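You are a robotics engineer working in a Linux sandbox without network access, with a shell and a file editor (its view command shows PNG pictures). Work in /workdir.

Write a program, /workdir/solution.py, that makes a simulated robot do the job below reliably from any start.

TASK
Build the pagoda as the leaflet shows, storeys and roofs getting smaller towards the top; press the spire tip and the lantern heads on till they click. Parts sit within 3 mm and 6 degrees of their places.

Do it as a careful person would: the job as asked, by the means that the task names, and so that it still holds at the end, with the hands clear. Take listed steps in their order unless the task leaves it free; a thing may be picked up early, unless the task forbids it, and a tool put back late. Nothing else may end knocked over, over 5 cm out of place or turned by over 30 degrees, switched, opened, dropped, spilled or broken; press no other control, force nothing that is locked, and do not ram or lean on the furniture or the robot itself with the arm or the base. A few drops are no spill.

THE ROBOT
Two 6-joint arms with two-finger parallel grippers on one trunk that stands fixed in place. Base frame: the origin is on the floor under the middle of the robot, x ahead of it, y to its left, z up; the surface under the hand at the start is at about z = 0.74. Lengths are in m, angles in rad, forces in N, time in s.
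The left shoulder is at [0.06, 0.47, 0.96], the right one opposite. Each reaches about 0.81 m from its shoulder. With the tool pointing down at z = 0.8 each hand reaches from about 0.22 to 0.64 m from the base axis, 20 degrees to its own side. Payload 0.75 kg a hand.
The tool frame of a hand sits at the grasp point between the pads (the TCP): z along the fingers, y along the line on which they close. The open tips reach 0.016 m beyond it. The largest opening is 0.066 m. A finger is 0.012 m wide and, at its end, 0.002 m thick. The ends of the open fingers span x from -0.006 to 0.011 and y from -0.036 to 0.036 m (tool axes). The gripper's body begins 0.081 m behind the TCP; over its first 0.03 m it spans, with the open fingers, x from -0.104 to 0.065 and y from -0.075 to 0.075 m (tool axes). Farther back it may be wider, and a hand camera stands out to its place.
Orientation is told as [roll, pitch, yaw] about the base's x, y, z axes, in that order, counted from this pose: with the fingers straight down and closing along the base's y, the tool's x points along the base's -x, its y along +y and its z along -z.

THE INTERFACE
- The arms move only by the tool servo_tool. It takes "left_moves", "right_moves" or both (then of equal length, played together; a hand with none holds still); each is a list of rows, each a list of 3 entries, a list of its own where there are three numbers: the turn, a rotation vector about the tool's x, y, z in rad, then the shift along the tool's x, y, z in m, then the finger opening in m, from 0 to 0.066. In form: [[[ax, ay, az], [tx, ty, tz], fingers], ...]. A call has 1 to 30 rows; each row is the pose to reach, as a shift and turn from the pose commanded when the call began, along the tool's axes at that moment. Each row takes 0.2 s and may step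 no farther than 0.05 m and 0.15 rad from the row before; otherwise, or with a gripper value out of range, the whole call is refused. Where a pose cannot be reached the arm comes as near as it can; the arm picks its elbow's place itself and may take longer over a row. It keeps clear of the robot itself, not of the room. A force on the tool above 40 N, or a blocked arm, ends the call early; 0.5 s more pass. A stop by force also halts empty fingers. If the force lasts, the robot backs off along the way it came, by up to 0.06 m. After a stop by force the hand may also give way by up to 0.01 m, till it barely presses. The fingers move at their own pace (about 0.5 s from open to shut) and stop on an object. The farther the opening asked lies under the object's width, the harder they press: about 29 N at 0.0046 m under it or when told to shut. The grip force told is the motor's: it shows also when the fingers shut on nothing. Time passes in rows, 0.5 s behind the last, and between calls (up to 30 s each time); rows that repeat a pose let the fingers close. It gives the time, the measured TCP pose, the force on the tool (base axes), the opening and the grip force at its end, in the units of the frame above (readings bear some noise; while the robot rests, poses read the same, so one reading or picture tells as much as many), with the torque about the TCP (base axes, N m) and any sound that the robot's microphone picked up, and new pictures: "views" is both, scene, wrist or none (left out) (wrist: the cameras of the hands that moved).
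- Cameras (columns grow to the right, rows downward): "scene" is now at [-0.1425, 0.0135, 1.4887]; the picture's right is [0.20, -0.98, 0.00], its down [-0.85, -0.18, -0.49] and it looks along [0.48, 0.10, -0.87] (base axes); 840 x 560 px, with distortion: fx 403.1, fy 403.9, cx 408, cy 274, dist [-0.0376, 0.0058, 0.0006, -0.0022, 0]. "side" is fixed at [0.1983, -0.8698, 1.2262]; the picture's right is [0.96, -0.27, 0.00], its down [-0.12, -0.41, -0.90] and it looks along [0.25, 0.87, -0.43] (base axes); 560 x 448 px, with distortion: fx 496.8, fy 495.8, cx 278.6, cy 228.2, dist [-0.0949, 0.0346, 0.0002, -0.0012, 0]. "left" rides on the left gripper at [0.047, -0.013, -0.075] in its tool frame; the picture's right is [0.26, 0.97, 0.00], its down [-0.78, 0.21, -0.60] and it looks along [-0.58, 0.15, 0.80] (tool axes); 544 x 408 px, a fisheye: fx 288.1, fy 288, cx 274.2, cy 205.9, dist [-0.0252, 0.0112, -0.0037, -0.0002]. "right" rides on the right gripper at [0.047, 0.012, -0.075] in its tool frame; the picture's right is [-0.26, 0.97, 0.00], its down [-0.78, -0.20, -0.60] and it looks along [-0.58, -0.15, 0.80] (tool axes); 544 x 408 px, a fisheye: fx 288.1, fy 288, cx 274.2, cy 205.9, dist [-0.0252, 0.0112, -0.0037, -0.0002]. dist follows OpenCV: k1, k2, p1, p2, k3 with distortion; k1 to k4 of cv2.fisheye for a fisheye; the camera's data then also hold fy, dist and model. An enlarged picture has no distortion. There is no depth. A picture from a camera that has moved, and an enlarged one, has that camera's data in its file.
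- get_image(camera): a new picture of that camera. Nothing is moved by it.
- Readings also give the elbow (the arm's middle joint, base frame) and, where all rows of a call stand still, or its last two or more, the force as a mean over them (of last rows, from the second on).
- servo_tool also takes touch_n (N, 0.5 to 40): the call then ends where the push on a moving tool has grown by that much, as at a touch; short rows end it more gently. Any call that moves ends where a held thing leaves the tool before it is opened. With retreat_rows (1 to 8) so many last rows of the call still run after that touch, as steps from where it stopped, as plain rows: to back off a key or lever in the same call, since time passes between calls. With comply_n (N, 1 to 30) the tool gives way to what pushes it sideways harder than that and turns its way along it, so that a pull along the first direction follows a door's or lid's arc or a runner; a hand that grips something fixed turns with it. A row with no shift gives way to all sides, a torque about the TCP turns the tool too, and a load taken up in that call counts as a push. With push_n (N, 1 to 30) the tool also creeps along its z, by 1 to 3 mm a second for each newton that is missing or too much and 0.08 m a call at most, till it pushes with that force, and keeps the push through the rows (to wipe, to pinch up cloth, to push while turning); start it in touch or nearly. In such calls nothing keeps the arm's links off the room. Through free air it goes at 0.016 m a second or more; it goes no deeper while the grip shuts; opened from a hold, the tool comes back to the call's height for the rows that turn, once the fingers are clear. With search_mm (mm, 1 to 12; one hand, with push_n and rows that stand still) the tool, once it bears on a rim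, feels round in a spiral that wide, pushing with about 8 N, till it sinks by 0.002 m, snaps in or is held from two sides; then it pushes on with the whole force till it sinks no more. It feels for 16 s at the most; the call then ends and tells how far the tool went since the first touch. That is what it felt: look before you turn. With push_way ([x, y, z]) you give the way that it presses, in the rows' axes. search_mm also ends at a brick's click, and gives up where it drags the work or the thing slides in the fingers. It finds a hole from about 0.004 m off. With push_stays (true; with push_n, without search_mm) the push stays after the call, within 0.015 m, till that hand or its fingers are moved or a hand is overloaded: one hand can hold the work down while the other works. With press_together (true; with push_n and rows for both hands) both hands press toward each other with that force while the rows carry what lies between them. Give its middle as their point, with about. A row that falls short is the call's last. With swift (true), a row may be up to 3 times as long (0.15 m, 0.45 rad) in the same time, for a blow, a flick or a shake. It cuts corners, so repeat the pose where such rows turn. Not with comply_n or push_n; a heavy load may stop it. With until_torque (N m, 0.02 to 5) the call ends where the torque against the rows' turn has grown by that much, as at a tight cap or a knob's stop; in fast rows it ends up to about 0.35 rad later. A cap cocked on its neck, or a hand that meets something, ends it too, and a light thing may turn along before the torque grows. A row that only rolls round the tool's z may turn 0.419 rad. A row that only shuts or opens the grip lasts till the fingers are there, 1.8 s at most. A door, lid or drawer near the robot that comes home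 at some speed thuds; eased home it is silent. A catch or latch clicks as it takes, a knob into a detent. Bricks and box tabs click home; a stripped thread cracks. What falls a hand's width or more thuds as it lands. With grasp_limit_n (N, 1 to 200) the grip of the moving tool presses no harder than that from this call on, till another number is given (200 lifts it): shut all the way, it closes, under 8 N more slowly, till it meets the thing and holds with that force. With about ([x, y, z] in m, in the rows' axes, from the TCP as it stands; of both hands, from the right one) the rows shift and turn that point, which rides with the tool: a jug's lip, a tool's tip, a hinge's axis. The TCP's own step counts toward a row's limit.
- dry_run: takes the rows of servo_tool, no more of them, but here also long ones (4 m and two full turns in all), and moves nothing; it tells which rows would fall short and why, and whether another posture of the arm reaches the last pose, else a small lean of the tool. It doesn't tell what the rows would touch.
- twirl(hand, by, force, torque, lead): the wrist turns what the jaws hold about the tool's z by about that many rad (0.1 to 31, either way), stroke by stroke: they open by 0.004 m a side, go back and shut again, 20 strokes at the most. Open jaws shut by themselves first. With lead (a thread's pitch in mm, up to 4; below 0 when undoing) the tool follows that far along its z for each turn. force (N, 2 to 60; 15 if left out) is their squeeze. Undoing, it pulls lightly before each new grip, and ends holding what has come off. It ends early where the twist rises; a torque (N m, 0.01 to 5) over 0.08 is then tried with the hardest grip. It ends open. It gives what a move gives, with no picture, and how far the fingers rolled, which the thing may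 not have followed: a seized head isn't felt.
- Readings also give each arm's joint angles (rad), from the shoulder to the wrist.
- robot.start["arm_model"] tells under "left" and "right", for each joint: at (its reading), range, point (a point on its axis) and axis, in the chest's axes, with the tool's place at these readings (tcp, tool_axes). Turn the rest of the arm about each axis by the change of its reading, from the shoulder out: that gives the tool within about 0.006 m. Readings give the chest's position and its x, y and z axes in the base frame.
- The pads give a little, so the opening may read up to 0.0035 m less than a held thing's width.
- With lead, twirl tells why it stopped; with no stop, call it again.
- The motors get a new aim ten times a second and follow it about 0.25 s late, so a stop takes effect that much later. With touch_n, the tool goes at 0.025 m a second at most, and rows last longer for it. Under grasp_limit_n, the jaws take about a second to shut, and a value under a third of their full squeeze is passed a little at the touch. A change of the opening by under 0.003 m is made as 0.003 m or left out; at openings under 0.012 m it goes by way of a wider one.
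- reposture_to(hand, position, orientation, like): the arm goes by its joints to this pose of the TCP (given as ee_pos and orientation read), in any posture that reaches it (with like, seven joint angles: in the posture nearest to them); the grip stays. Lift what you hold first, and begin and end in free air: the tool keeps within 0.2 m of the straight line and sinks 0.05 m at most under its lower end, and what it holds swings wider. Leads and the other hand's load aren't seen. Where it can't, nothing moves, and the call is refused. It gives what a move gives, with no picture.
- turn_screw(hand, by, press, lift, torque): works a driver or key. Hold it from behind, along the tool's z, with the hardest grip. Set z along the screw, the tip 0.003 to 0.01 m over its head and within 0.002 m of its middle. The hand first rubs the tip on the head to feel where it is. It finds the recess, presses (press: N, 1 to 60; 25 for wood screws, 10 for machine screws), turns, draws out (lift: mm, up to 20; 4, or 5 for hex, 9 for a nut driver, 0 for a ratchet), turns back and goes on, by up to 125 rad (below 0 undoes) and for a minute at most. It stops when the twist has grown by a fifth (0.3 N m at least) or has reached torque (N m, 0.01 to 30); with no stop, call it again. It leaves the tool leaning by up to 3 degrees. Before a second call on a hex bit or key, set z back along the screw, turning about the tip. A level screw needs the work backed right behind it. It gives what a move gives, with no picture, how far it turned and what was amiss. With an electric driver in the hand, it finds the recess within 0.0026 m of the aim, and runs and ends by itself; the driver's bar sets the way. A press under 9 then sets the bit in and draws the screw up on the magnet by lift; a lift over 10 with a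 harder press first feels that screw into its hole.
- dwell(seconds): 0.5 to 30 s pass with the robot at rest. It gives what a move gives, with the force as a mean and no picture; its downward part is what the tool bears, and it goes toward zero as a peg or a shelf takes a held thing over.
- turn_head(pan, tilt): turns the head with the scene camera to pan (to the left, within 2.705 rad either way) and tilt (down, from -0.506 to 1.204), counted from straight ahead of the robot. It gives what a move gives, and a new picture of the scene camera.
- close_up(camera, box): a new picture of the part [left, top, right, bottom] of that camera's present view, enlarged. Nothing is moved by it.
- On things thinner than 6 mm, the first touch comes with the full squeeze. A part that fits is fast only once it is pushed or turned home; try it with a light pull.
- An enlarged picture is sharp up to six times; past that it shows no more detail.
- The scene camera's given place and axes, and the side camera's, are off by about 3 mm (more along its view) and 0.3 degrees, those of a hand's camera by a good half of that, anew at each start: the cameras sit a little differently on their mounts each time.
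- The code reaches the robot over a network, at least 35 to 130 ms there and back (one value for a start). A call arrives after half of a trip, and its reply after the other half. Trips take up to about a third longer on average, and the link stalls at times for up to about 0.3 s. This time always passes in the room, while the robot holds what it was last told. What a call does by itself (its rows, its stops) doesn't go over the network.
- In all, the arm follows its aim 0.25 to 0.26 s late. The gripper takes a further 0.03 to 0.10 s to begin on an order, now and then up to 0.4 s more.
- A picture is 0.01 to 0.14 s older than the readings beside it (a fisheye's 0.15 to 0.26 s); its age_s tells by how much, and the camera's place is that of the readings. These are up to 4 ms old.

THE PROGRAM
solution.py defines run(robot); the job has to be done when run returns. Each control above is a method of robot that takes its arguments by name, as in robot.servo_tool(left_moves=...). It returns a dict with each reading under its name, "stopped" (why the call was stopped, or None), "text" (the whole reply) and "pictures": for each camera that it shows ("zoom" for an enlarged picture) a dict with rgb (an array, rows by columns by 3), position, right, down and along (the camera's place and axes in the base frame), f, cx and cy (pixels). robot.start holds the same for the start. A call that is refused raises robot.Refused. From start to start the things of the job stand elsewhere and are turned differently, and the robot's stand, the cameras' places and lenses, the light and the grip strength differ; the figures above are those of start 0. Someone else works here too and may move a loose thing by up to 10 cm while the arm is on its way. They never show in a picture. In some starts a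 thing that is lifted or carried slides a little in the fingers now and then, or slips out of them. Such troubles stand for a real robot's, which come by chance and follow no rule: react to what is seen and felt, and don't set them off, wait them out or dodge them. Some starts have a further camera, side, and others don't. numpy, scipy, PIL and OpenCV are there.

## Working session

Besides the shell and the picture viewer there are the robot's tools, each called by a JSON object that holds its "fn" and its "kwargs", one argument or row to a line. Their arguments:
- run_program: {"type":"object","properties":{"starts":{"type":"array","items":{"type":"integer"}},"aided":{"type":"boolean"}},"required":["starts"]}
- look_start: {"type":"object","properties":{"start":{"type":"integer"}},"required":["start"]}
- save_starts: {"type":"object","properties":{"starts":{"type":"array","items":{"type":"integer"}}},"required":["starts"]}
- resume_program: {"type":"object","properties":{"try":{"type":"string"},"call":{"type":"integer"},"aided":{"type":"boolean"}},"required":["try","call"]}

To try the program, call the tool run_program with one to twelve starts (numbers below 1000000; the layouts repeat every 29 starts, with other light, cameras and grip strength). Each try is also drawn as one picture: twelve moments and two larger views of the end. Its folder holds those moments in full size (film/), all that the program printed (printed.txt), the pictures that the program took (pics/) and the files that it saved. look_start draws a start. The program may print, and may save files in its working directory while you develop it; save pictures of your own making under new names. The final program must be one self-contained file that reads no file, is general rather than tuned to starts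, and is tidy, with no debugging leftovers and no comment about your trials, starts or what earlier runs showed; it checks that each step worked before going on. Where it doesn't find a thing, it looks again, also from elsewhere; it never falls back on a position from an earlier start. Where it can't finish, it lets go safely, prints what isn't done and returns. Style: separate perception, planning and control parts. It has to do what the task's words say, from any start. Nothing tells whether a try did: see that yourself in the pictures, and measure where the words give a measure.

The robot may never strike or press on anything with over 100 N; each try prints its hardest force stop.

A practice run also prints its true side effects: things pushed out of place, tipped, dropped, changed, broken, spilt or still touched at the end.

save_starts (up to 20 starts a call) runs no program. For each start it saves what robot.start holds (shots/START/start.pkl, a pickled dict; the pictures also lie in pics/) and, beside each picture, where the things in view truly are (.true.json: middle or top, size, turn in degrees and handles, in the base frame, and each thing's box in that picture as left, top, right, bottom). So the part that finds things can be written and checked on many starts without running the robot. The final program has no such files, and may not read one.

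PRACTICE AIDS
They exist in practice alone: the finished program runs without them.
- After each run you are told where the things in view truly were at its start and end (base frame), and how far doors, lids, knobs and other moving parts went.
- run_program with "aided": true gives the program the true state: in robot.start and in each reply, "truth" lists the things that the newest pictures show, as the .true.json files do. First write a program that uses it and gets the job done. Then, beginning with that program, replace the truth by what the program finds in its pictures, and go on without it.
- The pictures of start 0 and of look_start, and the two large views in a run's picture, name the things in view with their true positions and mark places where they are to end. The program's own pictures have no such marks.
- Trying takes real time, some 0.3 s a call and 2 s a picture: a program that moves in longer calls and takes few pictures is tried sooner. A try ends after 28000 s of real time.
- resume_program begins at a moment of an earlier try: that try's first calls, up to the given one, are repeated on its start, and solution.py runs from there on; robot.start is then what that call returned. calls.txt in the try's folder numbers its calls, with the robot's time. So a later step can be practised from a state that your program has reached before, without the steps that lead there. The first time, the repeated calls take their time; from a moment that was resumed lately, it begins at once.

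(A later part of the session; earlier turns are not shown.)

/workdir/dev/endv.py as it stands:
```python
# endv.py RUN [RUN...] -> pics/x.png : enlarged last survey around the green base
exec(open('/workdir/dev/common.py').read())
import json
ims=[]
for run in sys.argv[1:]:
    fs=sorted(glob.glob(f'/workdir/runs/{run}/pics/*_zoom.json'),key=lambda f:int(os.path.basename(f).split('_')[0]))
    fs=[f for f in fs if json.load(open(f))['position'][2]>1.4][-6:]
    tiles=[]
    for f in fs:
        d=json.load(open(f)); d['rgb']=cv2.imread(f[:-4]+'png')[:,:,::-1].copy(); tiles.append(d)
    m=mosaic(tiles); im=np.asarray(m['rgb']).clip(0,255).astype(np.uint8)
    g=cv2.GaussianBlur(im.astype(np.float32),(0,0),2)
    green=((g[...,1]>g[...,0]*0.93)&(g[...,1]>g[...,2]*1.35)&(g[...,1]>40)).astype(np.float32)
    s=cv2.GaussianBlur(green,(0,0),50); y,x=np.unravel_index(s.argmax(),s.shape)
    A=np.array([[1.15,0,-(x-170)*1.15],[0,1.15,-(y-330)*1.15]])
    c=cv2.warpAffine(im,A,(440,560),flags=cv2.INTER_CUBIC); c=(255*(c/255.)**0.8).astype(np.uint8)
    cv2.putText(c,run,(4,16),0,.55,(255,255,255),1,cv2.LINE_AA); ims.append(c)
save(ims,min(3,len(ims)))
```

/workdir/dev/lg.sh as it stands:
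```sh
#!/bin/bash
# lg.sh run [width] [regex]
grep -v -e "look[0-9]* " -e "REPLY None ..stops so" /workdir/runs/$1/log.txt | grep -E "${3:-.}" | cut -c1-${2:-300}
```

View /workdir/pics/x.png

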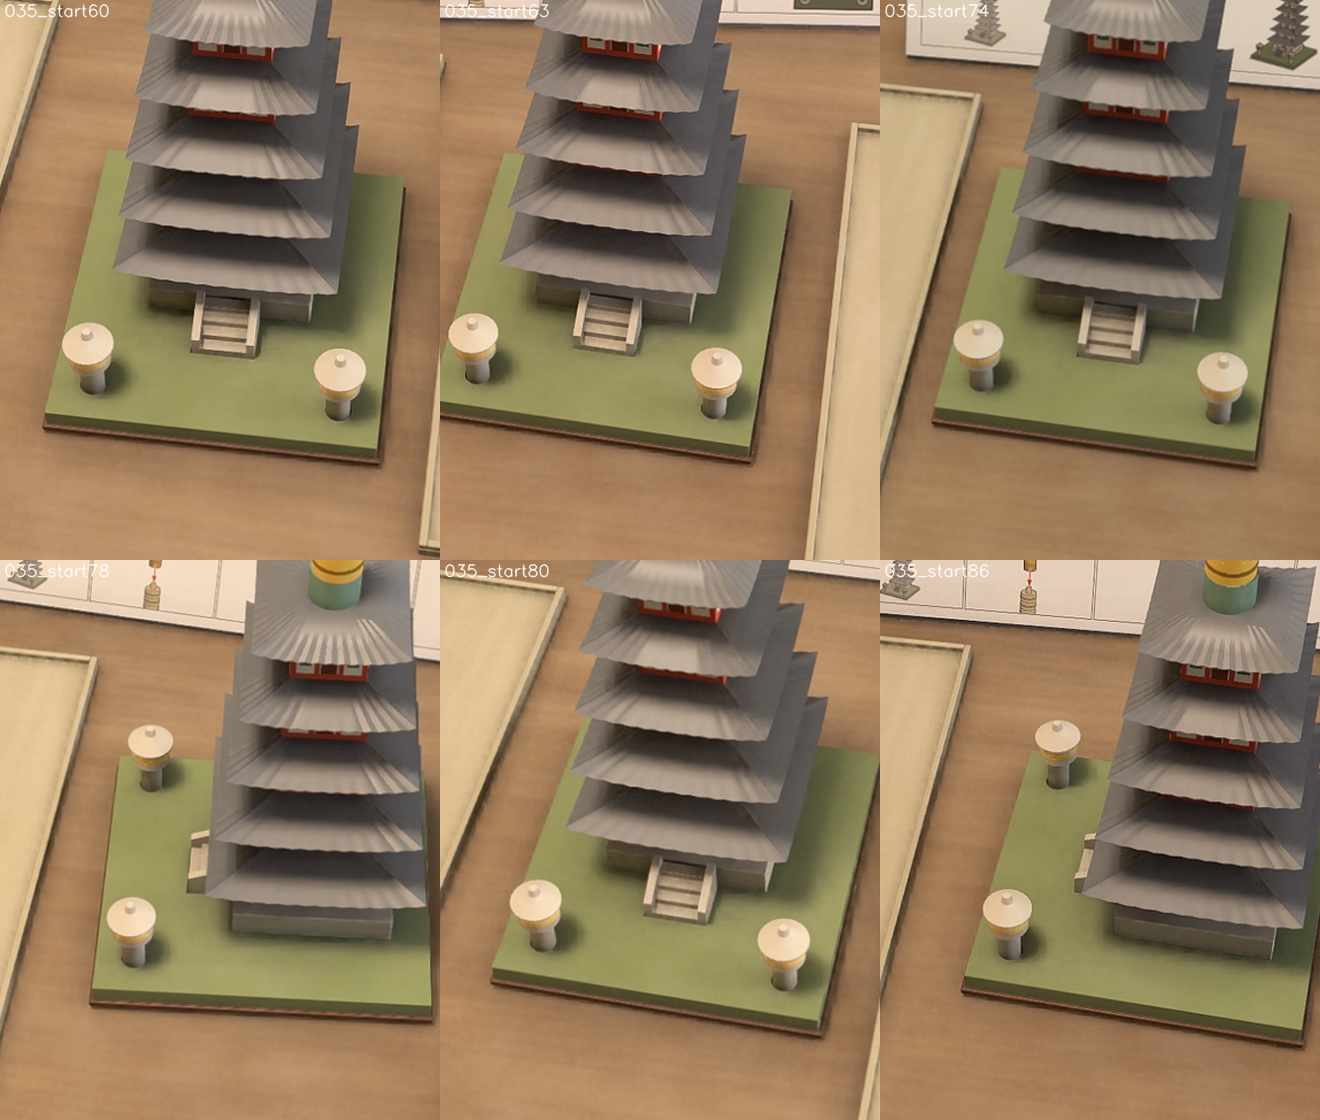

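```bash
cd /workdir; sed -i 's/A=np.array(\[\[1.15,0,-(x-170)\*1.15\],\[0,1.15,-(y-330)\*1.15\]\])/A=np.array([[.8,0,-(x-140)*.8],[0,.8,-(y-580)*.8]])/; s/(440,560)/(400,560)/' dev/endv.py; python dev/endv.py 035_start{60,63,74,78,80,86}
```

```text
(no output)
```

View /workdir/pics/x.png

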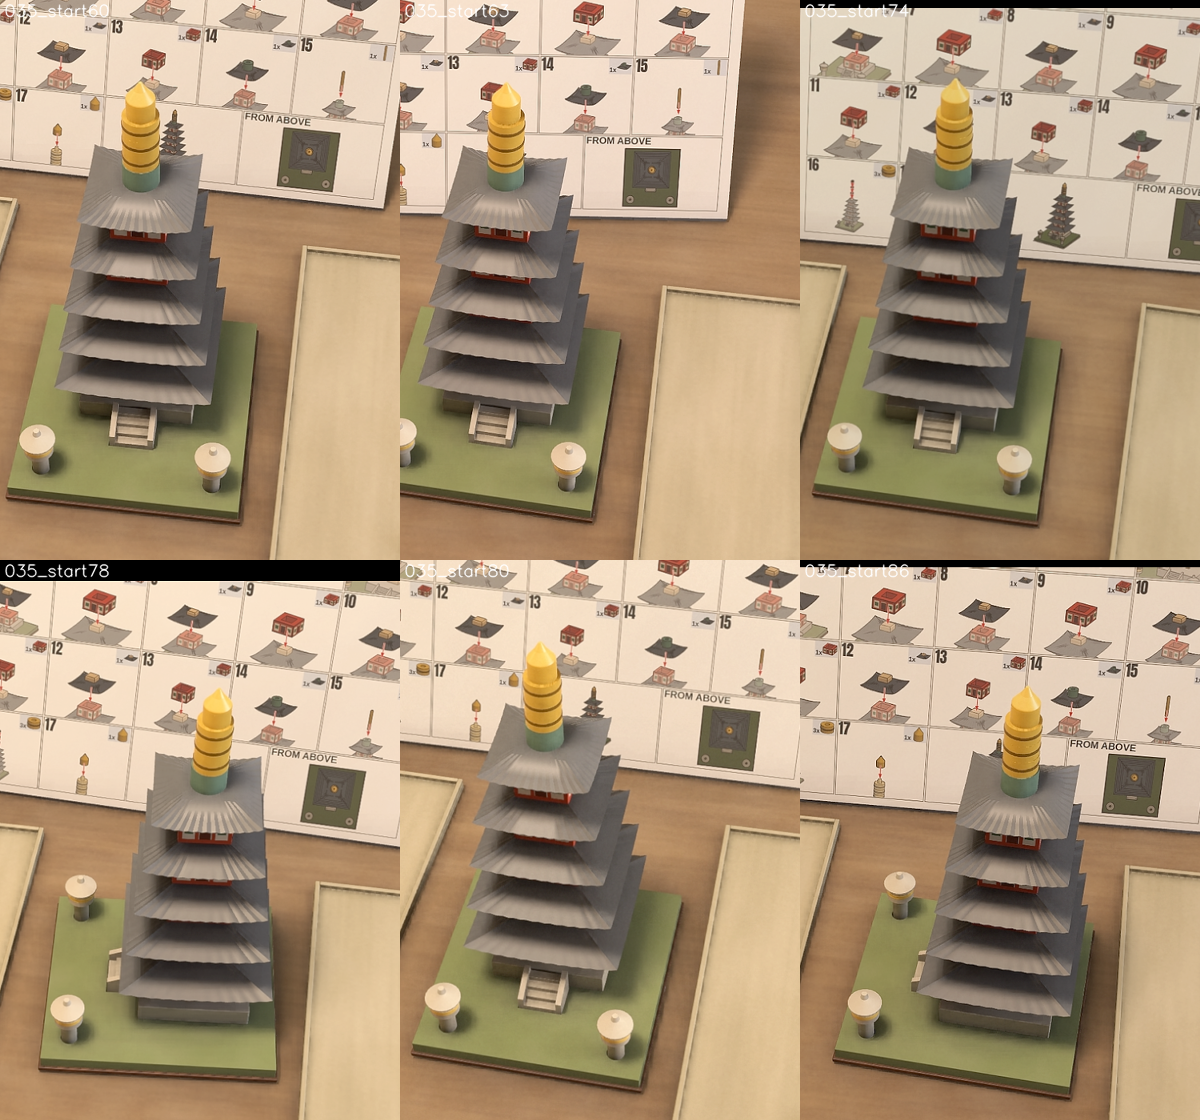

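```bash
cd /workdir; tail -25 runs/035_start72/log.txt | cut -c1-240; dev/lg.sh 035_start72 200 "PRINT|heard"; ls -la --time-style=full-iso runs/035_start72/log.txt runs/035_start*/printed.txt; cat runs/035_start72/printed.txt; free -m; df -h /workdir /tmp | cat; cat /sys/fs/cgroup/memory.max /sys/fs/cgroup/memory.events 2>/dev/null
```

```text
[ 773  1634]   look132 left f288 0.8s x1: storey 5 0.92/95/0.3/s1, roof 4 0.86/83/0.8/s1, head 2 0.66/117/1.0/s1, parts tray 0.59/131/0.8/s1, base 0.58/32/0.1/s0, ring 3 NO, stairs NO, leaflet 0.65/16/0.0/s0, spire 0.56/27/0.8/s0  
[ 775  1641]   look133 left f288 2.3s x4: storey 5 0.94/95/0.1/s0, roof 4 0.69/46/0.2/s0, head 2 0.65/118/0.3/s0, roof 3 NO, roof 2 NO, parts tray 0.58/131/0.1/s0, base 0.59/31/0.2/s0, roof 1 0.72/14/0.0/s0, ring 3 NO, spire 0.64/49/7.0/s1,
[ 776  1645]   look134 left f807 0.2s x1: storey 5 0.92/95/0.3/s2  
[ 782  1652]   approach up [-0.0 1.0 -3.8] [-0.5 -0.8 -0.3] [-0.3 -0.4 -0.5] n 6 tilt [-0.2 0.2 0.2]
[ 786  1660]   lower [-0.5 0.1 -4.1]3 [0.0 0.2 -2.8]1 [-0.5 -0.3 -2.5]0 [0.6 -0.8 2.8]1 tilt [-0.5 -0.4 0.3]
[ 790  1673]   lower [0.1 -0.0 -1.3]0 [0.1 0.1 -1.8]0 [0.1 0.1 -1.8]1 [-0.4 -0.1 0.5]10 tilt [0.1 0.1 -0.1]
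[ 794  1686]   look135 left f288 2.5s x4: storey 5 0.92/95/1.0/s1, roof 4 0.74/71/0.5/s5, head 2 0.63/118/0.2/s0, roof 3 NO, parts tray 0.64/205/0.1/s0, roof 2 NO, base 0.54/30/0.2/s0, roof 1 0.74/13/0.0/s0, ring 3 NO, spire 0.63/55/7.1/s1,
[ 795  1689]   look136 left f1101 0.4s x1: storey 5 0.93/96/0.6/s4, roof 4 0.93/17/0.3/s2, parts tray 0.82/12/0.1/s0  
[ 795  1689]   seat storey 5 [-0.0 0.5 -0.2] tilt 0.4 truth err None
[ 795  1689] PICK roof 5 left [463. 560. 787.] lean0 o35 q[ 0.22  0.5   1.84 -0.    0.81  0.21]
[ 797  1694]   look137 left f288 0.3s x1: roof 5 0.88/154/0.4/s0, roof tray 0.71/44/0.5/s2  
[ 799  1696]   look138 left f288 0.3s x1: roof 5 0.87/145/0.5/s1, roof tray 0.78/47/0.2/s2  
[ 802  1698]   approach up [0.7 0.4 1.4] n 3 tilt [0.2 -0.3 0.0]
[ 805  1701]   grasp w-0.7 [-0.3 -0.5 -0.1 0.2 0.2 -0.1]
[ 806  1704] MOUNT roof 5 left [492. 189. 979.] lean0 o35 q[-0.58  0.58  0.98  0.    1.58  0.85]
[ 808  1715]   look139 left f288 1.1s x1: roof 5 0.78/128/0.8/s4, storey 5 0.84/121/0.9/s0, roof 4 0.49/29/0.2/s0, head 1 0.67/74/0.7/s0, roof 3 NO, roof 2 NO, roof 1 0.77/25/0.1/s0, parts tray 0.46/138/0.6/s0, base 0.81/32/0.2/s0, roof tra
[ 809  1717]   look140 left f1125 0.2s x1: storey 5 0.95/120/0.6/s5  
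[ 811  1724]   look141 left f288 2.0s x4: roof 5 0.77/129/0.2/s0, head 2 0.74/118/0.5/s0, roof 4 NO, roof 3 NO, roof 2 NO, parts tray 0.69/102/0.7/s2, base 0.42/30/0.1/s0, roof 1 0.70/16/0.2/s0, ring 3 NO, leaflet 0.65/17/0.0/s0, roof tray 
[ 816  1732]   approach up [0.1 -0.3 -1.7] [-0.2 -0.3 1.7] [0.0 -0.1 0.6] n 5 tilt [0.3 -0.1 -0.2]
[ 818  1736]   lower [-0.1 -0.8 -1.8]3 [0.2 -0.6 -0.1]3 tilt [-0.1 0.0 -0.3]
[ 820  1739]   lower [-0.3 -0.5 -1.3]2 [-0.3 -0.9 -0.3]1 tilt [-0.2 0.0 0.2]
[ 824  1753]   look142 left f288 2.3s x4: roof 5 0.80/149/1.1/s0, roof 4 0.47/40/0.1/s0, roof 3 0.45/41/0.4/s1, head 2 0.64/117/0.2/s1, roof 2 0.44/37/0.5/s2, parts tray 0.66/172/0.0/s0, roof 1 0.60/29/0.1/s0, base 0.50/38/0.0/s0, stairs 0.
[ 824  1753]   seat roof 5 [-0.8 0.4 -1.3] tilt 0.1 truth err None
[ 824  4308] PRINT Trouble: no grip brings the spire to its seat.
[ 824  4308] RECOVER
[ 220   528] REPLY None ['heard: snap']
[ 231   548] PRINT Trouble: the head 1 leans.
[ 365   791] REPLY None ['heard: snap']
[ 383   831] PRINT Trouble: the storey 1 isn't as it was.
[ 824  4308] PRINT Trouble: no grip brings the spire to its seat.
-rw-r--r-- 1 agent agent    61 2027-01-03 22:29:36.664190438 +0000 runs/035_start60/printed.txt
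-rw-r--r-- 1 agent agent    99 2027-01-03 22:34:21.524202453 +0000 runs/035_start63/printed.txt
-rw-r--r-- 1 agent agent 43413 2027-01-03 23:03:57.724277370 +0000 runs/035_start72/log.txt
-rw-r--r-- 1 agent agent   113 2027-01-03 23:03:57.724277370 +0000 runs/035_start72/printed.txt
-rw-r--r-- 1 agent agent    62 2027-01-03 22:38:35.112213149 +0000 runs/035_start74/printed.txt
-rw-r--r-- 1 agent agent   201 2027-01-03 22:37:20.048209983 +0000 runs/035_start78/printed.txt
-rw-r--r-- 1 agent agent    62 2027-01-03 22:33:14.576199629 +0000 runs/035_start80/printed.txt
-rw-r--r-- 1 agent agent   153 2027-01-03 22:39:37.344215774 +0000 runs/035_start86/printed.txt
Trouble: the head 1 leans.
Trouble: the storey 1 isn't as it was.
Trouble: no grip brings the spire to its seat.
               total        used        free      shared  buff/cache   available
Mem:            3984         359        3317          13         559        3624
Swap:              0           0           0
Filesystem      Size  Used Avail Use% Mounted on
/dev/vda        252G   11G   72G  13% /
/dev/vda        252G   11G   72G  13% /
```

```bash
cd /workdir; cat src/s4_planning.py; ls runs/035_start72 | grep state | sort -V | tail -4; cat dev/ng.py | head -30; ps aux | grep -c "python"
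```

```text
# ======================================================================================================
# Planning
# ======================================================================================================

HOVER = 0.035
FAR = 0.03
HOP_COST = 3.0
EDGE, EDGE_LEAN = np.array([-2.9, 0, 9.5]) * MM, 70.5 * DEG  # on the fingers' long edges, which are level at this lean
TOWER_FOOT = np.array([0, 25, 30])
SKEWS = np.array([0, 10, -10, 20, -20, 30, -30]) * DEG
SPARE = np.array([0.2, 0.05, 0.2, 0.2, 0.2, 0.2])
PARKED = {side: inverse(side, shift(0.1, 0.78 * sign, 1.1) @ spin(2, 1.45 * sign) @ TOOL_DOWN)
          for side, sign in zip(SIDES, (1, -1))}
FOREARM_BALLS = np.array([[0, 0, z, 0.045] for z in np.linspace(0, FOREARM, 6)])
ROBOT_BODY = Shape().solid(*[rectangle(500, 1300, z, x=-75) for z in (0, 835)])
for shoulder in SHOULDER.values():
    ROBOT_BODY.solid(*[rectangle(190, 190, z, y=shoulder[1] / MM, x=shoulder[0] / MM) for z in (835, 1000)])


@dataclass
class Step:
    """A step of the leaflet. The part engages `depth` above its seat on the support, and ends over `below`.

    Above that it comes in from the base's front, by `slant` for each unit of height.
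    """
    part: str
    support: str
    seat: np.ndarray
    depth: float
    clicks: bool
    below: str
    slant: float


def leaflet_steps():
    def step(part, support, x, y, z, depth, clicks=False, below=None, slant=0.0):
        return Step(part, support, np.array([x, y, z]) * MM, depth * MM, clicks, below or support, slant)

    steps = [step("stairs", "base", 0, -30.5, 6, 8, slant=0.6)]
    steps += [step(f"post {n}", "base", x, -68, 6, 8) for n, x in ((1, -62), (2, 62))]
    steps += [step(f"head {n}", f"post {n}", 0, 0, 30, 9, True) for n in (1, 2)]
    for n in range(1, 6):
        steps.append(step(f"storey {n}", f"roof {n - 1}", 0, 0, 22, 10) if n > 1 else
                     step("storey 1", "base", *TOWER_FOOT, 10))
        steps.append(step(f"roof {n}", f"storey {n}", 0, 0, 16, 8))
    steps.append(step("spire", "roof 5", 0, 0, 22, 16))
    for n in (1, 2, 3):
        steps.append(step(f"ring {n}", "spire", 0, 0, 4 + 12 * n, 58 - 12 * n, below=steps[-1].part))
    return steps + [step("tip", "spire", 0, 0, 52, 10, True, "ring 3")]


def raised(pose, height):
    return shift(z=height) @ pose


def standoff(kind, grips):
    """How far the tool has to draw back from a grip to be clear of the part."""
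    return np.maximum(HOVER, 0.03 - apply(invert(grips), kind.shape.corners)[..., 2].min(-1))


def levelled(kind, pose):
    """A round part that lies, turned about its own axis so that its y axis is level."""
    if kind.folds < ROUND or abs(pose[2, 2]) > 0.9:
        return pose
    return pose @ spin(2, np.arctan2(pose[2, 1], pose[2, 0]))


def seat_pose(world, step):
    """Where a part is to end: upright on its support, and as square to the base as the play allows."""
    support, base = world.pose(step.support), world.pose("base")
    seat = shift(*support[:3, 3] - base[:3, 3]) @ base @ shift(*step.seat)
    if kind_of(step.part).folds < 4 or kind_of(step.part).folds == ROUND:
        return seat
    yaw = np.arctan2(*(base[:3, :2].T @ support[:3, 0])[::-1])
    return seat @ spin(2, yaw - np.clip((yaw + np.pi / 4) % (np.pi / 2) - np.pi / 4, -0.6 * DEG, 0.6 * DEG))


def mouth(world, step):
    """The point where a part first engages with its support."""
    return spot(world.pose(step.support), step.seat + step.depth * UP)


def lean_offset(world, step):
    """How far aside of its seat a part engages, as its support leans."""
    return (mouth(world, step) - seat_pose(world, step)[:3, 3])[:2]


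def plumb_offset(world, step):
    """How far aside of its seat a storey or roof is aimed, so that the play of the joints doesn't add up."""
    way = 1.5 * (spot(world.pose("base"), TOWER_FOOT * MM) - seat_pose(world, step)[:3, 3])[:2]
    return way * min(1.0, 1.2 * MM / (norm(way) + 1e-9)) * (kind_of(step.part).folds == 4)


def posture_cost(side, tools):
    """How awkward tool poses are for an arm; infinite where it can't take them."""
    q = inverse(side, tools)
    bend, lean = q[..., 2] - CRANK, np.arccos(np.clip(-tools[..., 2, 2], -1, 1))
    sight = np.arccos(np.clip(0.47 * tools[..., 2, 0] - 0.88 * tools[..., 2, 2], -1, 1))
    cost = ((lean / 0.7) ** 2 + (tools[..., 2, 1] / 0.15) ** 2 + (sight / 1.2) ** 4 + (0.5 / (bend + 1e-6)) ** 3
            + (q[..., 1] / 1.1) ** 12 + (q[..., 3] / 1.5) ** 2 + (0.35 / (q[..., 4] + 1e-6)) ** 2
            + (q[..., 5] / 2.7) ** 10)
    possible = (bend > 0.3) & (q[..., 4] > 0.25) & ((q > JOINT_LOW + SPARE) & (q < JOINT_HIGH - SPARE)).all(-1)
    return np.where(possible, cost, np.inf)


def gaps(world, side, q, probes, skip=(), extra=()):
    """For each posture, how far the arm keeps from the table and from each thing, the latter counted up to FAR."""
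    frames = links(side, q)
    centres = np.concatenate([apply(frames[-1], probes[:, :3]), apply(frames[2], FOREARM_BALLS[:, :3])], 1)
    radii = np.broadcast_to(np.r_[probes[:, 3], FOREARM_BALLS[:, 3]], centres.shape[:2])
    found = [(centres[..., 2] - TABLE - radii).min(1)]
    things = [(kind_of(name).shape, world.pose(name)) for name in world.things if name not in skip]
    low, high = (centres - radii[..., None]).min(0), (centres + radii[..., None]).max(0)
    for shape, pose in [*things, *extra, (ROBOT_BODY, np.eye(4))]:
        corners = apply(pose, shape.corners)
        close = np.maximum(corners.min(0) - high, low - corners.max(0)).max(-1) < FAR
        points, radius = centres[:, close], radii[:, close]
        gap = np.maximum(corners.min(0) - points, points - corners.max(0)).max(-1) - radius
        near = gap < FAR
        gap[near] = np.maximum(gap[near], shape.distance(apply(invert(pose), points[near])) - radius[near])
        found.append(gap.min(1, initial=FAR))
    return np.array(found).T


def cramp_cost(gap):
    """The cost of working at these gaps; infinite where the hand would touch something."""
    return np.where(gap > 0.6 * MM, (2 * MM / np.maximum(gap, 0.6 * MM)) ** 2, np.inf).sum(-1)


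def carried_probes(world, side, opening):
    """Balls in the tool's axes that cover the hand and what it holds."""
    probes, name = hand_probes(opening), world.held(side)
    if name is None:
        return probes
    shape = kind_of(name).shape
    points = apply(world.belief.local[name], shape.points[::1 + len(shape.points) // 50])
    return np.vstack([probes, np.c_[points, np.full(len(points), MM)]])


def densify(side, postures, stride, turn):
    """Adds postures in between, so that the tool's steps stay under a stride and a turn."""
    dense = [postures[0]]
    for a, b in zip(postures, postures[1:]):
        tools = forward(side, np.linspace(a, b, 9))
        steps = invert(tools[:-1]) @ tools[1:]
        angle = np.arccos(np.clip((np.trace(steps, axis1=1, axis2=2) - 2) / 2, -1, 1))
        count = np.ceil(8 * max(norm(steps[:, :3, 3], axis=1).max() / stride, angle.max() / turn, 1e-3))
        dense += list(np.linspace(a, b, int(count) + 1)[1:])
    return np.array(dense)


def transit(world, side, goal, opening):
    """Joint angles along a short way to the goal that keeps clear of everything; None if there is no such way."""
    start, chance = world.joints(side), np.random.default_rng(0)
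    probes, skip = carried_probes(world, side, max(opening, world.opening[side])), [world.held(side)]

    def lifted(q, height):
        tool, via = forward(side, q), q.copy()
        via[:3] = inverse(side, raised(tool, max(0.0, height - tool[2, 3])))[:3]
        via[2] = max(via[2], CRANK + 0.3)
        via[4] = np.clip(q[4] + q[1] + q[2] - via[1] - via[2], 0.3, 2.0)
        return via

    options = [[start, goal]]
    for height in np.arange(0.82, 1.2, 0.04):
        first, last = lifted(start, height), lifted(goal, height)
        options += [[start, first, goal], [start, last, goal], [start, first, last, goal]]
        for _ in range(12):
            middle = (first + last) / 2 + chance.normal(size=6) * [0.25, 0.3, 0.35, 0, 0.3, 0]
            options.append([start, first, np.clip(middle, [-2, -1.2, 0.5, -3, 0.3, -3], JOINT_HIGH - 0.2), last, goal])
    lengths = [norm(np.diff(option, axis=0) * [5, 5, 3, 1, 1, 0.3], axis=1).sum() + 0.1 * len(option)
               for option in options]
    best = -np.inf, None
    for index in np.argsort(lengths):
        path = densify(side, options[index], 0.012, 0.1)
        gap = gaps(world, side, path, probes, skip)
        gone = np.r_[0, np.cumsum(norm(np.diff(forward(side, path)[:, :3, 3], axis=0), axis=1))][:, None]
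        wanted = np.minimum(gap[0] + 0.25 * gone, gap[-1] + 0.25 * (gone[-1] - gone)) - 2 * MM
        spare = (gap - np.minimum(wanted, np.r_[0.07, np.full(gap.shape[1] - 1, 0.025)])).min()
        if spare > best[0] and (gap > np.minimum(np.minimum(gap[0], gap[-1]) - 2 * MM, 2 * MM)).all():
            best = spare, np.array(options[index])
        if spare >= 0:
            break
    return best[1]


def free_places(world, name, vacated):
    """Footings on the table and the trays with room for the part, where both arms come nearest."""
    cell, origin = 0.002, world.table[0]
    free = np.zeros(((world.table[1] - origin) / cell).astype(int)[::-1], np.uint8)
    free[8:-8, 8:-8] = 1
    for other in world.things - {vacated} - {world.held(side) for side in SIDES}:
        for piece in kind_of(other).shape.pieces[other.endswith("tray"):]:
            cells = (apply(world.pose(other), piece)[:, :2] - origin) / cell
            cv2.fillConvexPoly(free, cv2.convexHull(cells.round().astype(np.int32)), 0)
    room = cv2.distanceTransform(free, cv2.DIST_L2, 5) * cell - 0.9 * kind_of(name).shape.radius
    rows, columns = np.nonzero(room > 0.008)
    places = origin + cell * np.c_[columns, rows]
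    merit = 2 * np.minimum(room[rows, columns], 0.03) - np.max([norm(places - at[:2], axis=1)
                                                                for at in SHOULDER.values()], 0)
    found = np.array(peaks(places, merit, 0.035, 40)).reshape(-1, 2)
    return np.array([shift(*place, z) for place, z in zip(found, world.floor(found))])


@dataclass
class Hold:
    """A hand at a part: the part's pose, the tool's pose in the part's axes, and the opening to come and go with."""
    side: str
    pose: np.ndarray
    grip: np.ndarray
    opening: float


class Route:
    """The easiest way to bring a part to its seat: in one go, or putting it down on the way to change the grip.

    The states are the seat, the part's present pose and poses on the floor. Their costs for each hand and grip
    are first judged by the arm's posture alone; those on the best way are then checked for room, until all are.
    A route aside ends anywhere on the floor. With a skew, the part is taken as if it were turned by that much.
    A wary route takes a part with the fingers wide, and doesn't trust a grip that it finds.
    """

    def __init__(self, world, step, aside=False, wary=False, skew=0.0):
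        name = self.name = step.part
        self.world, self.step, self.kind, self.aside, self.skew = world, step, kind_of(name), aside, skew
        holder = next((side for side in SIDES if world.held(side) == name), None)
        self.grips, self.extras = self.kind.grips, (24, 17, 11, 6) if skew or wary else (11, 6)
        if holder:
            self.grips = np.vstack([self.grips, [invert(world.belief.local[name])]])
        self.local = self.kind.turns @ self.grips[:, None]
        centre = spot(world.pose(name), self.kind.shape.centre)
        here = shift(*centre) @ spin(2, skew) @ shift(*-centre) @ levelled(self.kind, world.pose(name))
        self.poses = np.array([here if aside else seat_pose(world, step), here])
        self.lifts, self.care = {0: step.depth + 0.02}, {0: 2.5 if step.clicks else 1.0}
        self.costs = np.vstack([self.posture_costs(pose[None], self.lifts.get(k, HOVER)).min(-1) * self.care.get(k, 1)
                                for k, pose in enumerate(self.poses)])
        self.holds = {}
        if holder:
            self.costs[0, :, -1] += 100 * wary
            self.costs[1] = np.inf
            self.costs[1, SIDES.index(holder), -1], self.holds[1] = 0, None
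        self.cost, self.legs = self.solve()
        if self.cost > 2 * HOP_COST and np.isfinite(self.costs[1]).any():
            self.add_stations()
            self.cost, self.legs = self.solve()

    def posture_costs(self, poses, lift):
        """Costs by pose, hand, grip and turn, for poses that differ only along the floor."""
        attitude = poses[0] @ self.local
        usable = (attitude[..., 2, 2] < 0.1) & (abs(attitude[..., 2, 1]) < 0.45)
        tools = poses[:, None] @ self.local[usable]
        backed = tools.copy()
        backed[..., 3] -= tools[..., 2] * standoff(self.kind, self.local[usable])[:, None]
        costs = np.full((len(poses), 2) + usable.shape, np.inf, np.float32)
        for hand, side in enumerate(SIDES):
            costs[:, hand, usable] = np.max([posture_cost(side, each)
                                             for each in (tools, backed, raised(tools, lift))], 0)
        return costs

    def add_stations(self):
        footings = free_places(self.world, self.name, None if self.aside else self.name)
        for rest in self.kind.rests[:2] if len(footings) else ():
            upright = rest[2, 2] > 0.99
            if upright and self.name == "spire":
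                continue
            poses = (footings[:, None] @ self.kind.headings(rest) @ rest).reshape(-1, 4, 4)
            self.poses = np.vstack([self.poses, poses])
            self.costs = np.vstack([self.costs, self.posture_costs(poses, HOVER).min(-1) + 1.5 * (not upright)])

    def check(self, state):
        """Adds the cost of cramped room to a state, and keeps the best turn and opening for each grip."""
        pose, lift = self.poses[state], self.lifts.get(state, HOVER)
        postures = self.posture_costs(pose[None], lift)[0] * self.care.get(state, 1)
        openings = [min(self.kind.width + extra * MM, 0.066) for extra in self.extras]
        costs = np.stack([postures] * len(openings), -1)
        itself = self.kind.shape, self.world.pose(self.name) if state == 1 else pose
        for (hand, side), (k, opening) in itertools.product(enumerate(SIDES), enumerate(openings)):
            usable = postures[hand] < 12 * self.care.get(state, 1)
            costs[hand, ~usable, k] = np.inf
            if usable.any():
                tools = pose @ self.local[usable]
                gap = np.min([gaps(self.world, side, inverse(side, raised(tools, height)), hand_probes(opening),
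                                   [self.name], [itself]) for height in (0, lift / 2)], 0)
                costs[hand, usable, k] += cramp_cost(gap)
                if state == 0 and self.kind.knob:
                    gap = gaps(self.world, side, inverse(side, tools), hand_probes(self.kind.width), [self.name])
                    costs[hand, usable, k] += cramp_cost(gap)
        costs = costs.reshape(2, len(self.grips), -1)
        self.costs[state] += costs.min(-1) - np.nan_to_num(postures.min(-1), posinf=0)
        self.holds[state] = [[Hold(side, pose, self.local[grip, best // len(openings)], openings[best % len(openings)])
                              for grip, best in enumerate(costs[hand].argmin(-1))] for hand, side in enumerate(SIDES)]

    def solve(self):
        """The total cost, and the legs as (state from, state to, hand, grip)."""
        while True:
            costs = self.costs.reshape(len(self.costs), -1)
            ends = np.arange(len(costs)) > 1 if self.aside else np.arange(len(costs)) == 0
            ahead = [np.where(ends, 0, np.inf)]
            for _ in range(1 if self.aside else 3):
                ahead.append(np.where(ends, 0, (costs + (costs + ahead[-1][:, None]).min(0)).min(1) + HOP_COST))
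                total, ahead[-1][1] = ahead[-1][1], np.inf
            if np.isinf(total):
                return total, []
            legs, state = [], 1
            for rest in ahead[-2::-1]:
                if not ends[state]:
                    target, grip = np.unravel_index((costs[state] + costs + rest[:, None]).argmin(), costs.shape)
                    legs.append((state, target, *divmod(grip, len(self.grips))))
                    state = target
            unchecked = {state for leg in legs for state in leg[:2]} - set(self.holds)
            if not unchecked:
                return total, legs
            for state in unchecked:
                self.check(state)

    def first_leg(self):
        """How to take the part (None if it is held), how to put it down, and whether that is on its seat."""
        source, target, hand, grip = self.legs[0]
        return self.holds[source] and self.holds[source][hand][grip], self.holds[target][hand][grip], target == 0


def plan(world, steps, step, wary):
    """The route for a step's part or, if another part is in its way, the route aside for that one; else None."""
    name, shape, seat = step.part, kind_of(step.part).shape, seat_pose(world, step)

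    def distance(other, pose):
        return shape.distance(apply(invert(pose) @ world.pose(other.part), kind_of(other.part).shape.points)).min()

    def nearness(other):
        return min(distance(other, seat), distance(other, world.pose(name)))

    def first_route(wanted, **options):
        skews = SKEWS if world.loose(wanted.part) else SKEWS[:1]
        routes = (Route(world, wanted, skew=skew, **options) for skew in skews)
        return next((route for route in routes if route.legs), None)

    loose = sorted((other for other in steps if other is not step and world.loose(other.part)), key=nearness)
    near = [other for other in loose if nearness(other) < 0.12]
    for count in range(len(near) + 1):
        if all(distance(other, seat) > 2 * MM for other in near[count:]):
            with world.without(other.part for other in near[:count]):
                route = first_route(step, wary=wary)
            if route and count:
                return first_route(near[count - 1] if world.loose(name) else step, aside=True)
            if route:
                return route
    return None


def pressing_pose(world, step):
    """The upright pose that has its knob where the part has it."""
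    knob = kind_of(step.part).knob * MM * UP
    return shift(*spot(world.pose(step.part), knob) - knob)


def pressing_holds(world, step):
    """Ways to set the fingers' edges on both sides of a part's knob, the best first.

    The part may slide away under edges that aren't level, and is set straight only along the line on which they close.
    Where there is room for a hand on its side, the fingers' long edges press; elsewhere their tips.
    """
    kind, pose, opening, found = kind_of(step.part), pressing_pose(world, step), 0.02, []
    aside = (pose - seat_pose(world, step))[:3, 3] * [1, 1, 0]
    edges = kind.turns @ spin(1, EDGE_LEAN) @ TOOL_DOWN @ shift(*-EDGE)
    tips = (spin(1, np.arange(-35, 16, 5)[:, None] * DEG) @ TOOL_DOWN @ kind.turns).reshape(-1, 4, 4)
    local = shift(z=(kind.knob + 1) * MM) @ np.vstack([edges, tips @ shift(*-FINGERTIPS)])
    handicap = np.r_[np.zeros(len(edges)), 8 + (tips[:, 2, 0] / 0.25) ** 2]
    for side in SIDES:
        turned = spin(2, np.arctan2(*(pose[:2, 3] - SHOULDER[side][:2])[::-1])) @ local
        tools = pose @ turned
        costs = (handicap + np.maximum(posture_cost(side, tools), posture_cost(side, raised(tools, 0.02)))
                 + (norm(np.cross(tools[:, :3, 1], aside), axis=1) / (2 * MM)) ** 2
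                 + cramp_cost(gaps(world, side, inverse(side, tools), hand_probes(opening), [step.part])))
        found += [(cost, Hold(side, pose, grip, opening)) for cost, grip in zip(costs, turned) if np.isfinite(cost)]
    return [hold for _, hold in sorted(found, key=lambda entry: entry[0])]


def lookouts(world, around):
    """Hands and tool poses for looking over the table from above, the nearest to a place first."""
    found = []
    for place in itertools.product(*[np.arange(low + 0.07, high, 0.17) for low, high in world.table.T]):
        options = []
        for side in SIDES:
            heading = shift(*place, TABLE) @ spin(2, np.arctan2(*(place - SHOULDER[side][:2])[::-1]))
            tools = (heading @ spin(2, np.array([[0], [np.pi / 2], [-np.pi / 2]])) @ spin(1, np.arange(-4, 3) * 0.2)
                     @ shift(z=0.14) @ TOOL_DOWN).reshape(-1, 4, 4)
            clear = gaps(world, side, inverse(side, tools), hand_probes(0.066)).min(1) > 0.02
            options += [(cost, side, tool) for cost, tool in zip(posture_cost(side, tools[clear]), tools[clear])]
        cost, side, tool = min(options, key=lambda entry: entry[0], default=(np.inf, None, None))
        if np.isfinite(cost):
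            found.append((norm(place - around[:2]), side, tool))
    return [entry[1:] for entry in sorted(found, key=lambda entry: entry[0])]


def viewpoint(world, view, tool, step):
    """A tool pose near this one from which the load hides little of what it is to go on, least of all a pin's end."""
    side = view.camera
    tools = np.array([tool] + [shift(far * np.cos(angle), far * np.sin(angle), rise) @ tool
                               for far in (0.025, 0.05, 0.08, 0.11) for rise in (0, 0.03)
                               for angle in np.arange(8) * np.pi / 4])
    gap = gaps(world, side, inverse(side, tools), carried_probes(world, side, world.opening[side]),
               [world.held(side)]).min(1)
    tools = tools[(np.isfinite(posture_cost(side, tools)) & (gap > 0.012)) | (np.arange(len(tools)) == 0)]
    merits = []
    for candidate in tools:
        with world.imagining(side, candidate):
            below, support = world.outline(view, step.below), world.outline(view, step.support)
        end = (norm(support.points - step.seat - step.depth * UP, axis=1) < 4 * MM).sum()
        merits.append(min(len(below) / below.total, 0.7) + 0.015 * end - 3 * norm((candidate - tool)[:3, 3]))
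    return tools[np.argmax(merits)]


state771.pkl
state795.pkl
state806.pkl
state824.pkl
# ng.py run state part : why no grip
exec(open('/workdir/dev/common.py').read())
def load_state(run,n):
    snap,arms,views,more=pickle.load(open(glob.glob(f'/workdir/runs/{run}')[0]+f'/state{n}.pkl','rb'))
    w=parked_world(0); w.belief.__dict__,w.things,w.table,op,w.last_seen_from=snap
    for h in SIDES: w.opening[h]=op[h]; w.hands[h]=hand_shape(op[h])
    return w
if __name__=='__main__':
    w=load_state(sys.argv[1],sys.argv[2]); name=sys.argv[3].replace('_',' ')
    step=[s for s in leaflet_steps() if s.part==name][0]
    t=time.time(); r=Route(w,step); print('cost',r.cost,r.legs,time.time()-t)
    P=w.pose(name); print(name,P[:3,3],np.degrees(np.arctan2(P[1,0],P[0,0])),'base',w.pose('base')[:3,3])
    for n in sorted(w.things):
        d=norm(w.pose(n)[:2,3]-P[:2,3])
        if d<.15: print('  near',n,d.round(3),w.pose(n)[:3,3],np.degrees(np.arctan2(w.pose(n)[1,0],w.pose(n)[0,0])).round())
    for st in (0,1):
        pose=r.poses[st]; lift=r.lifts.get(st,HOVER); pc=r.posture_costs(pose[None],lift)[0]
        print('state',st,'final',r.costs[st].min(1),'posture',pc.min((1,2)))
        names=['table']+[n for n in w.things if n!=name]+['self','body']
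        for hand,side in enumerate(SIDES):
            idx=np.argsort(pc[hand].ravel())[:6]
            for i in idx:
                c=pc[hand].ravel()[i]
                if not np.isfinite(c): break
                T=pose@r.local.reshape(-1,4,4)[i]
                out=[]
                for o in (11,6):
                    g=gaps(w,side,inverse(side,T[None]),hand_probes(min(r.kind.width+o*MM,.066)),[name],[(r.kind.shape,pose)])[0]
                    out.append({n:round(x*1e3,1) for n,x in zip(names,g) if x<.004})
                print('   ',side,round(float(c),1),'lean',np.degrees(np.arccos(-T[2,2])).round(),inverse(side,T).round(2),out)
2
```

```bash
cd /workdir; grep -o -E "look[0-9]+ [a-z]+ f[0-9]+|spire [0-9N][^,]*" runs/035_start72/log.txt | awk '/^look/{l=$0} /^spire/{print l, $0}'; grep -E "ENTER spire|SURVEY" runs/035_start72/log.txt | cut -c1-200
```

```text
look13 right f288 spire NO  
look14 right f288 spire 0.59/59/2.3/s0
look42 scene f1565 spire 0.78/53/9.5/s0
look60 left f288 spire 0.79/57/8.9/s2
look62 left f288 spire 0.80/57/10.7/s3
look64 right f288 spire 0.83/59/0.5/s1 MISSING {'storey 1'}
look65 scene f1565 spire 0.73/63/7.5/s0
look66 right f288 spire 0.86/55/0.3/s0
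look67 right f288 spire 0.89/55/0.3/s0
look77 left f288 spire 0.80/57/11.0/s2  
look79 left f288 spire 0.80/57/10.6/s2  
look80 left f288 spire 0.70/21/1.2/s0  
look87 left f288 spire 0.74/57/7.9/s1  
look89 left f288 spire 0.74/57/9.3/s1
look90 right f288 spire 0.78/59/0.7/s2
look91 right f288 spire 0.83/36/2.3/s1
look92 right f288 spire 0.50/13/0.8/s0  
look93 right f288 spire 0.63/19/1.3/s0  
look96 left f288 spire 0.64/55/6.2/s1
look97 left f288 spire 0.74/57/10.1/s1
look99 left f288 spire 0.73/55/9.7/s1
look103 left f288 spire 0.62/57/4.0/s0
look106 left f288 spire 0.69/55/8.5/s1
look112 scene f1563 spire 0.80/57/2.7/s1
look115 left f288 spire 0.61/55/6.3/s1
look116 left f288 spire 0.67/55/9.2/s1
look118 left f288 spire 0.69/57/7.6/s1
look122 left f288 spire 0.56/57/1.4/s0
look125 left f288 spire 0.61/29/1.3/s0  
look132 left f288 spire 0.56/27/0.8/s0  
look133 left f288 spire 0.64/49/7.0/s1
look135 left f288 spire 0.63/55/7.1/s1
look139 left f288 spire 0.57/55/3.7/s0
look142 left f288 spire 0.51/38/3.6/s1
[  13   120] SURVEY missing [] 31s
[ 241   562] SURVEY missing [] 2s
[ 393   846] SURVEY missing [] 1s
[ 661  1389] SURVEY missing [] 2s
```

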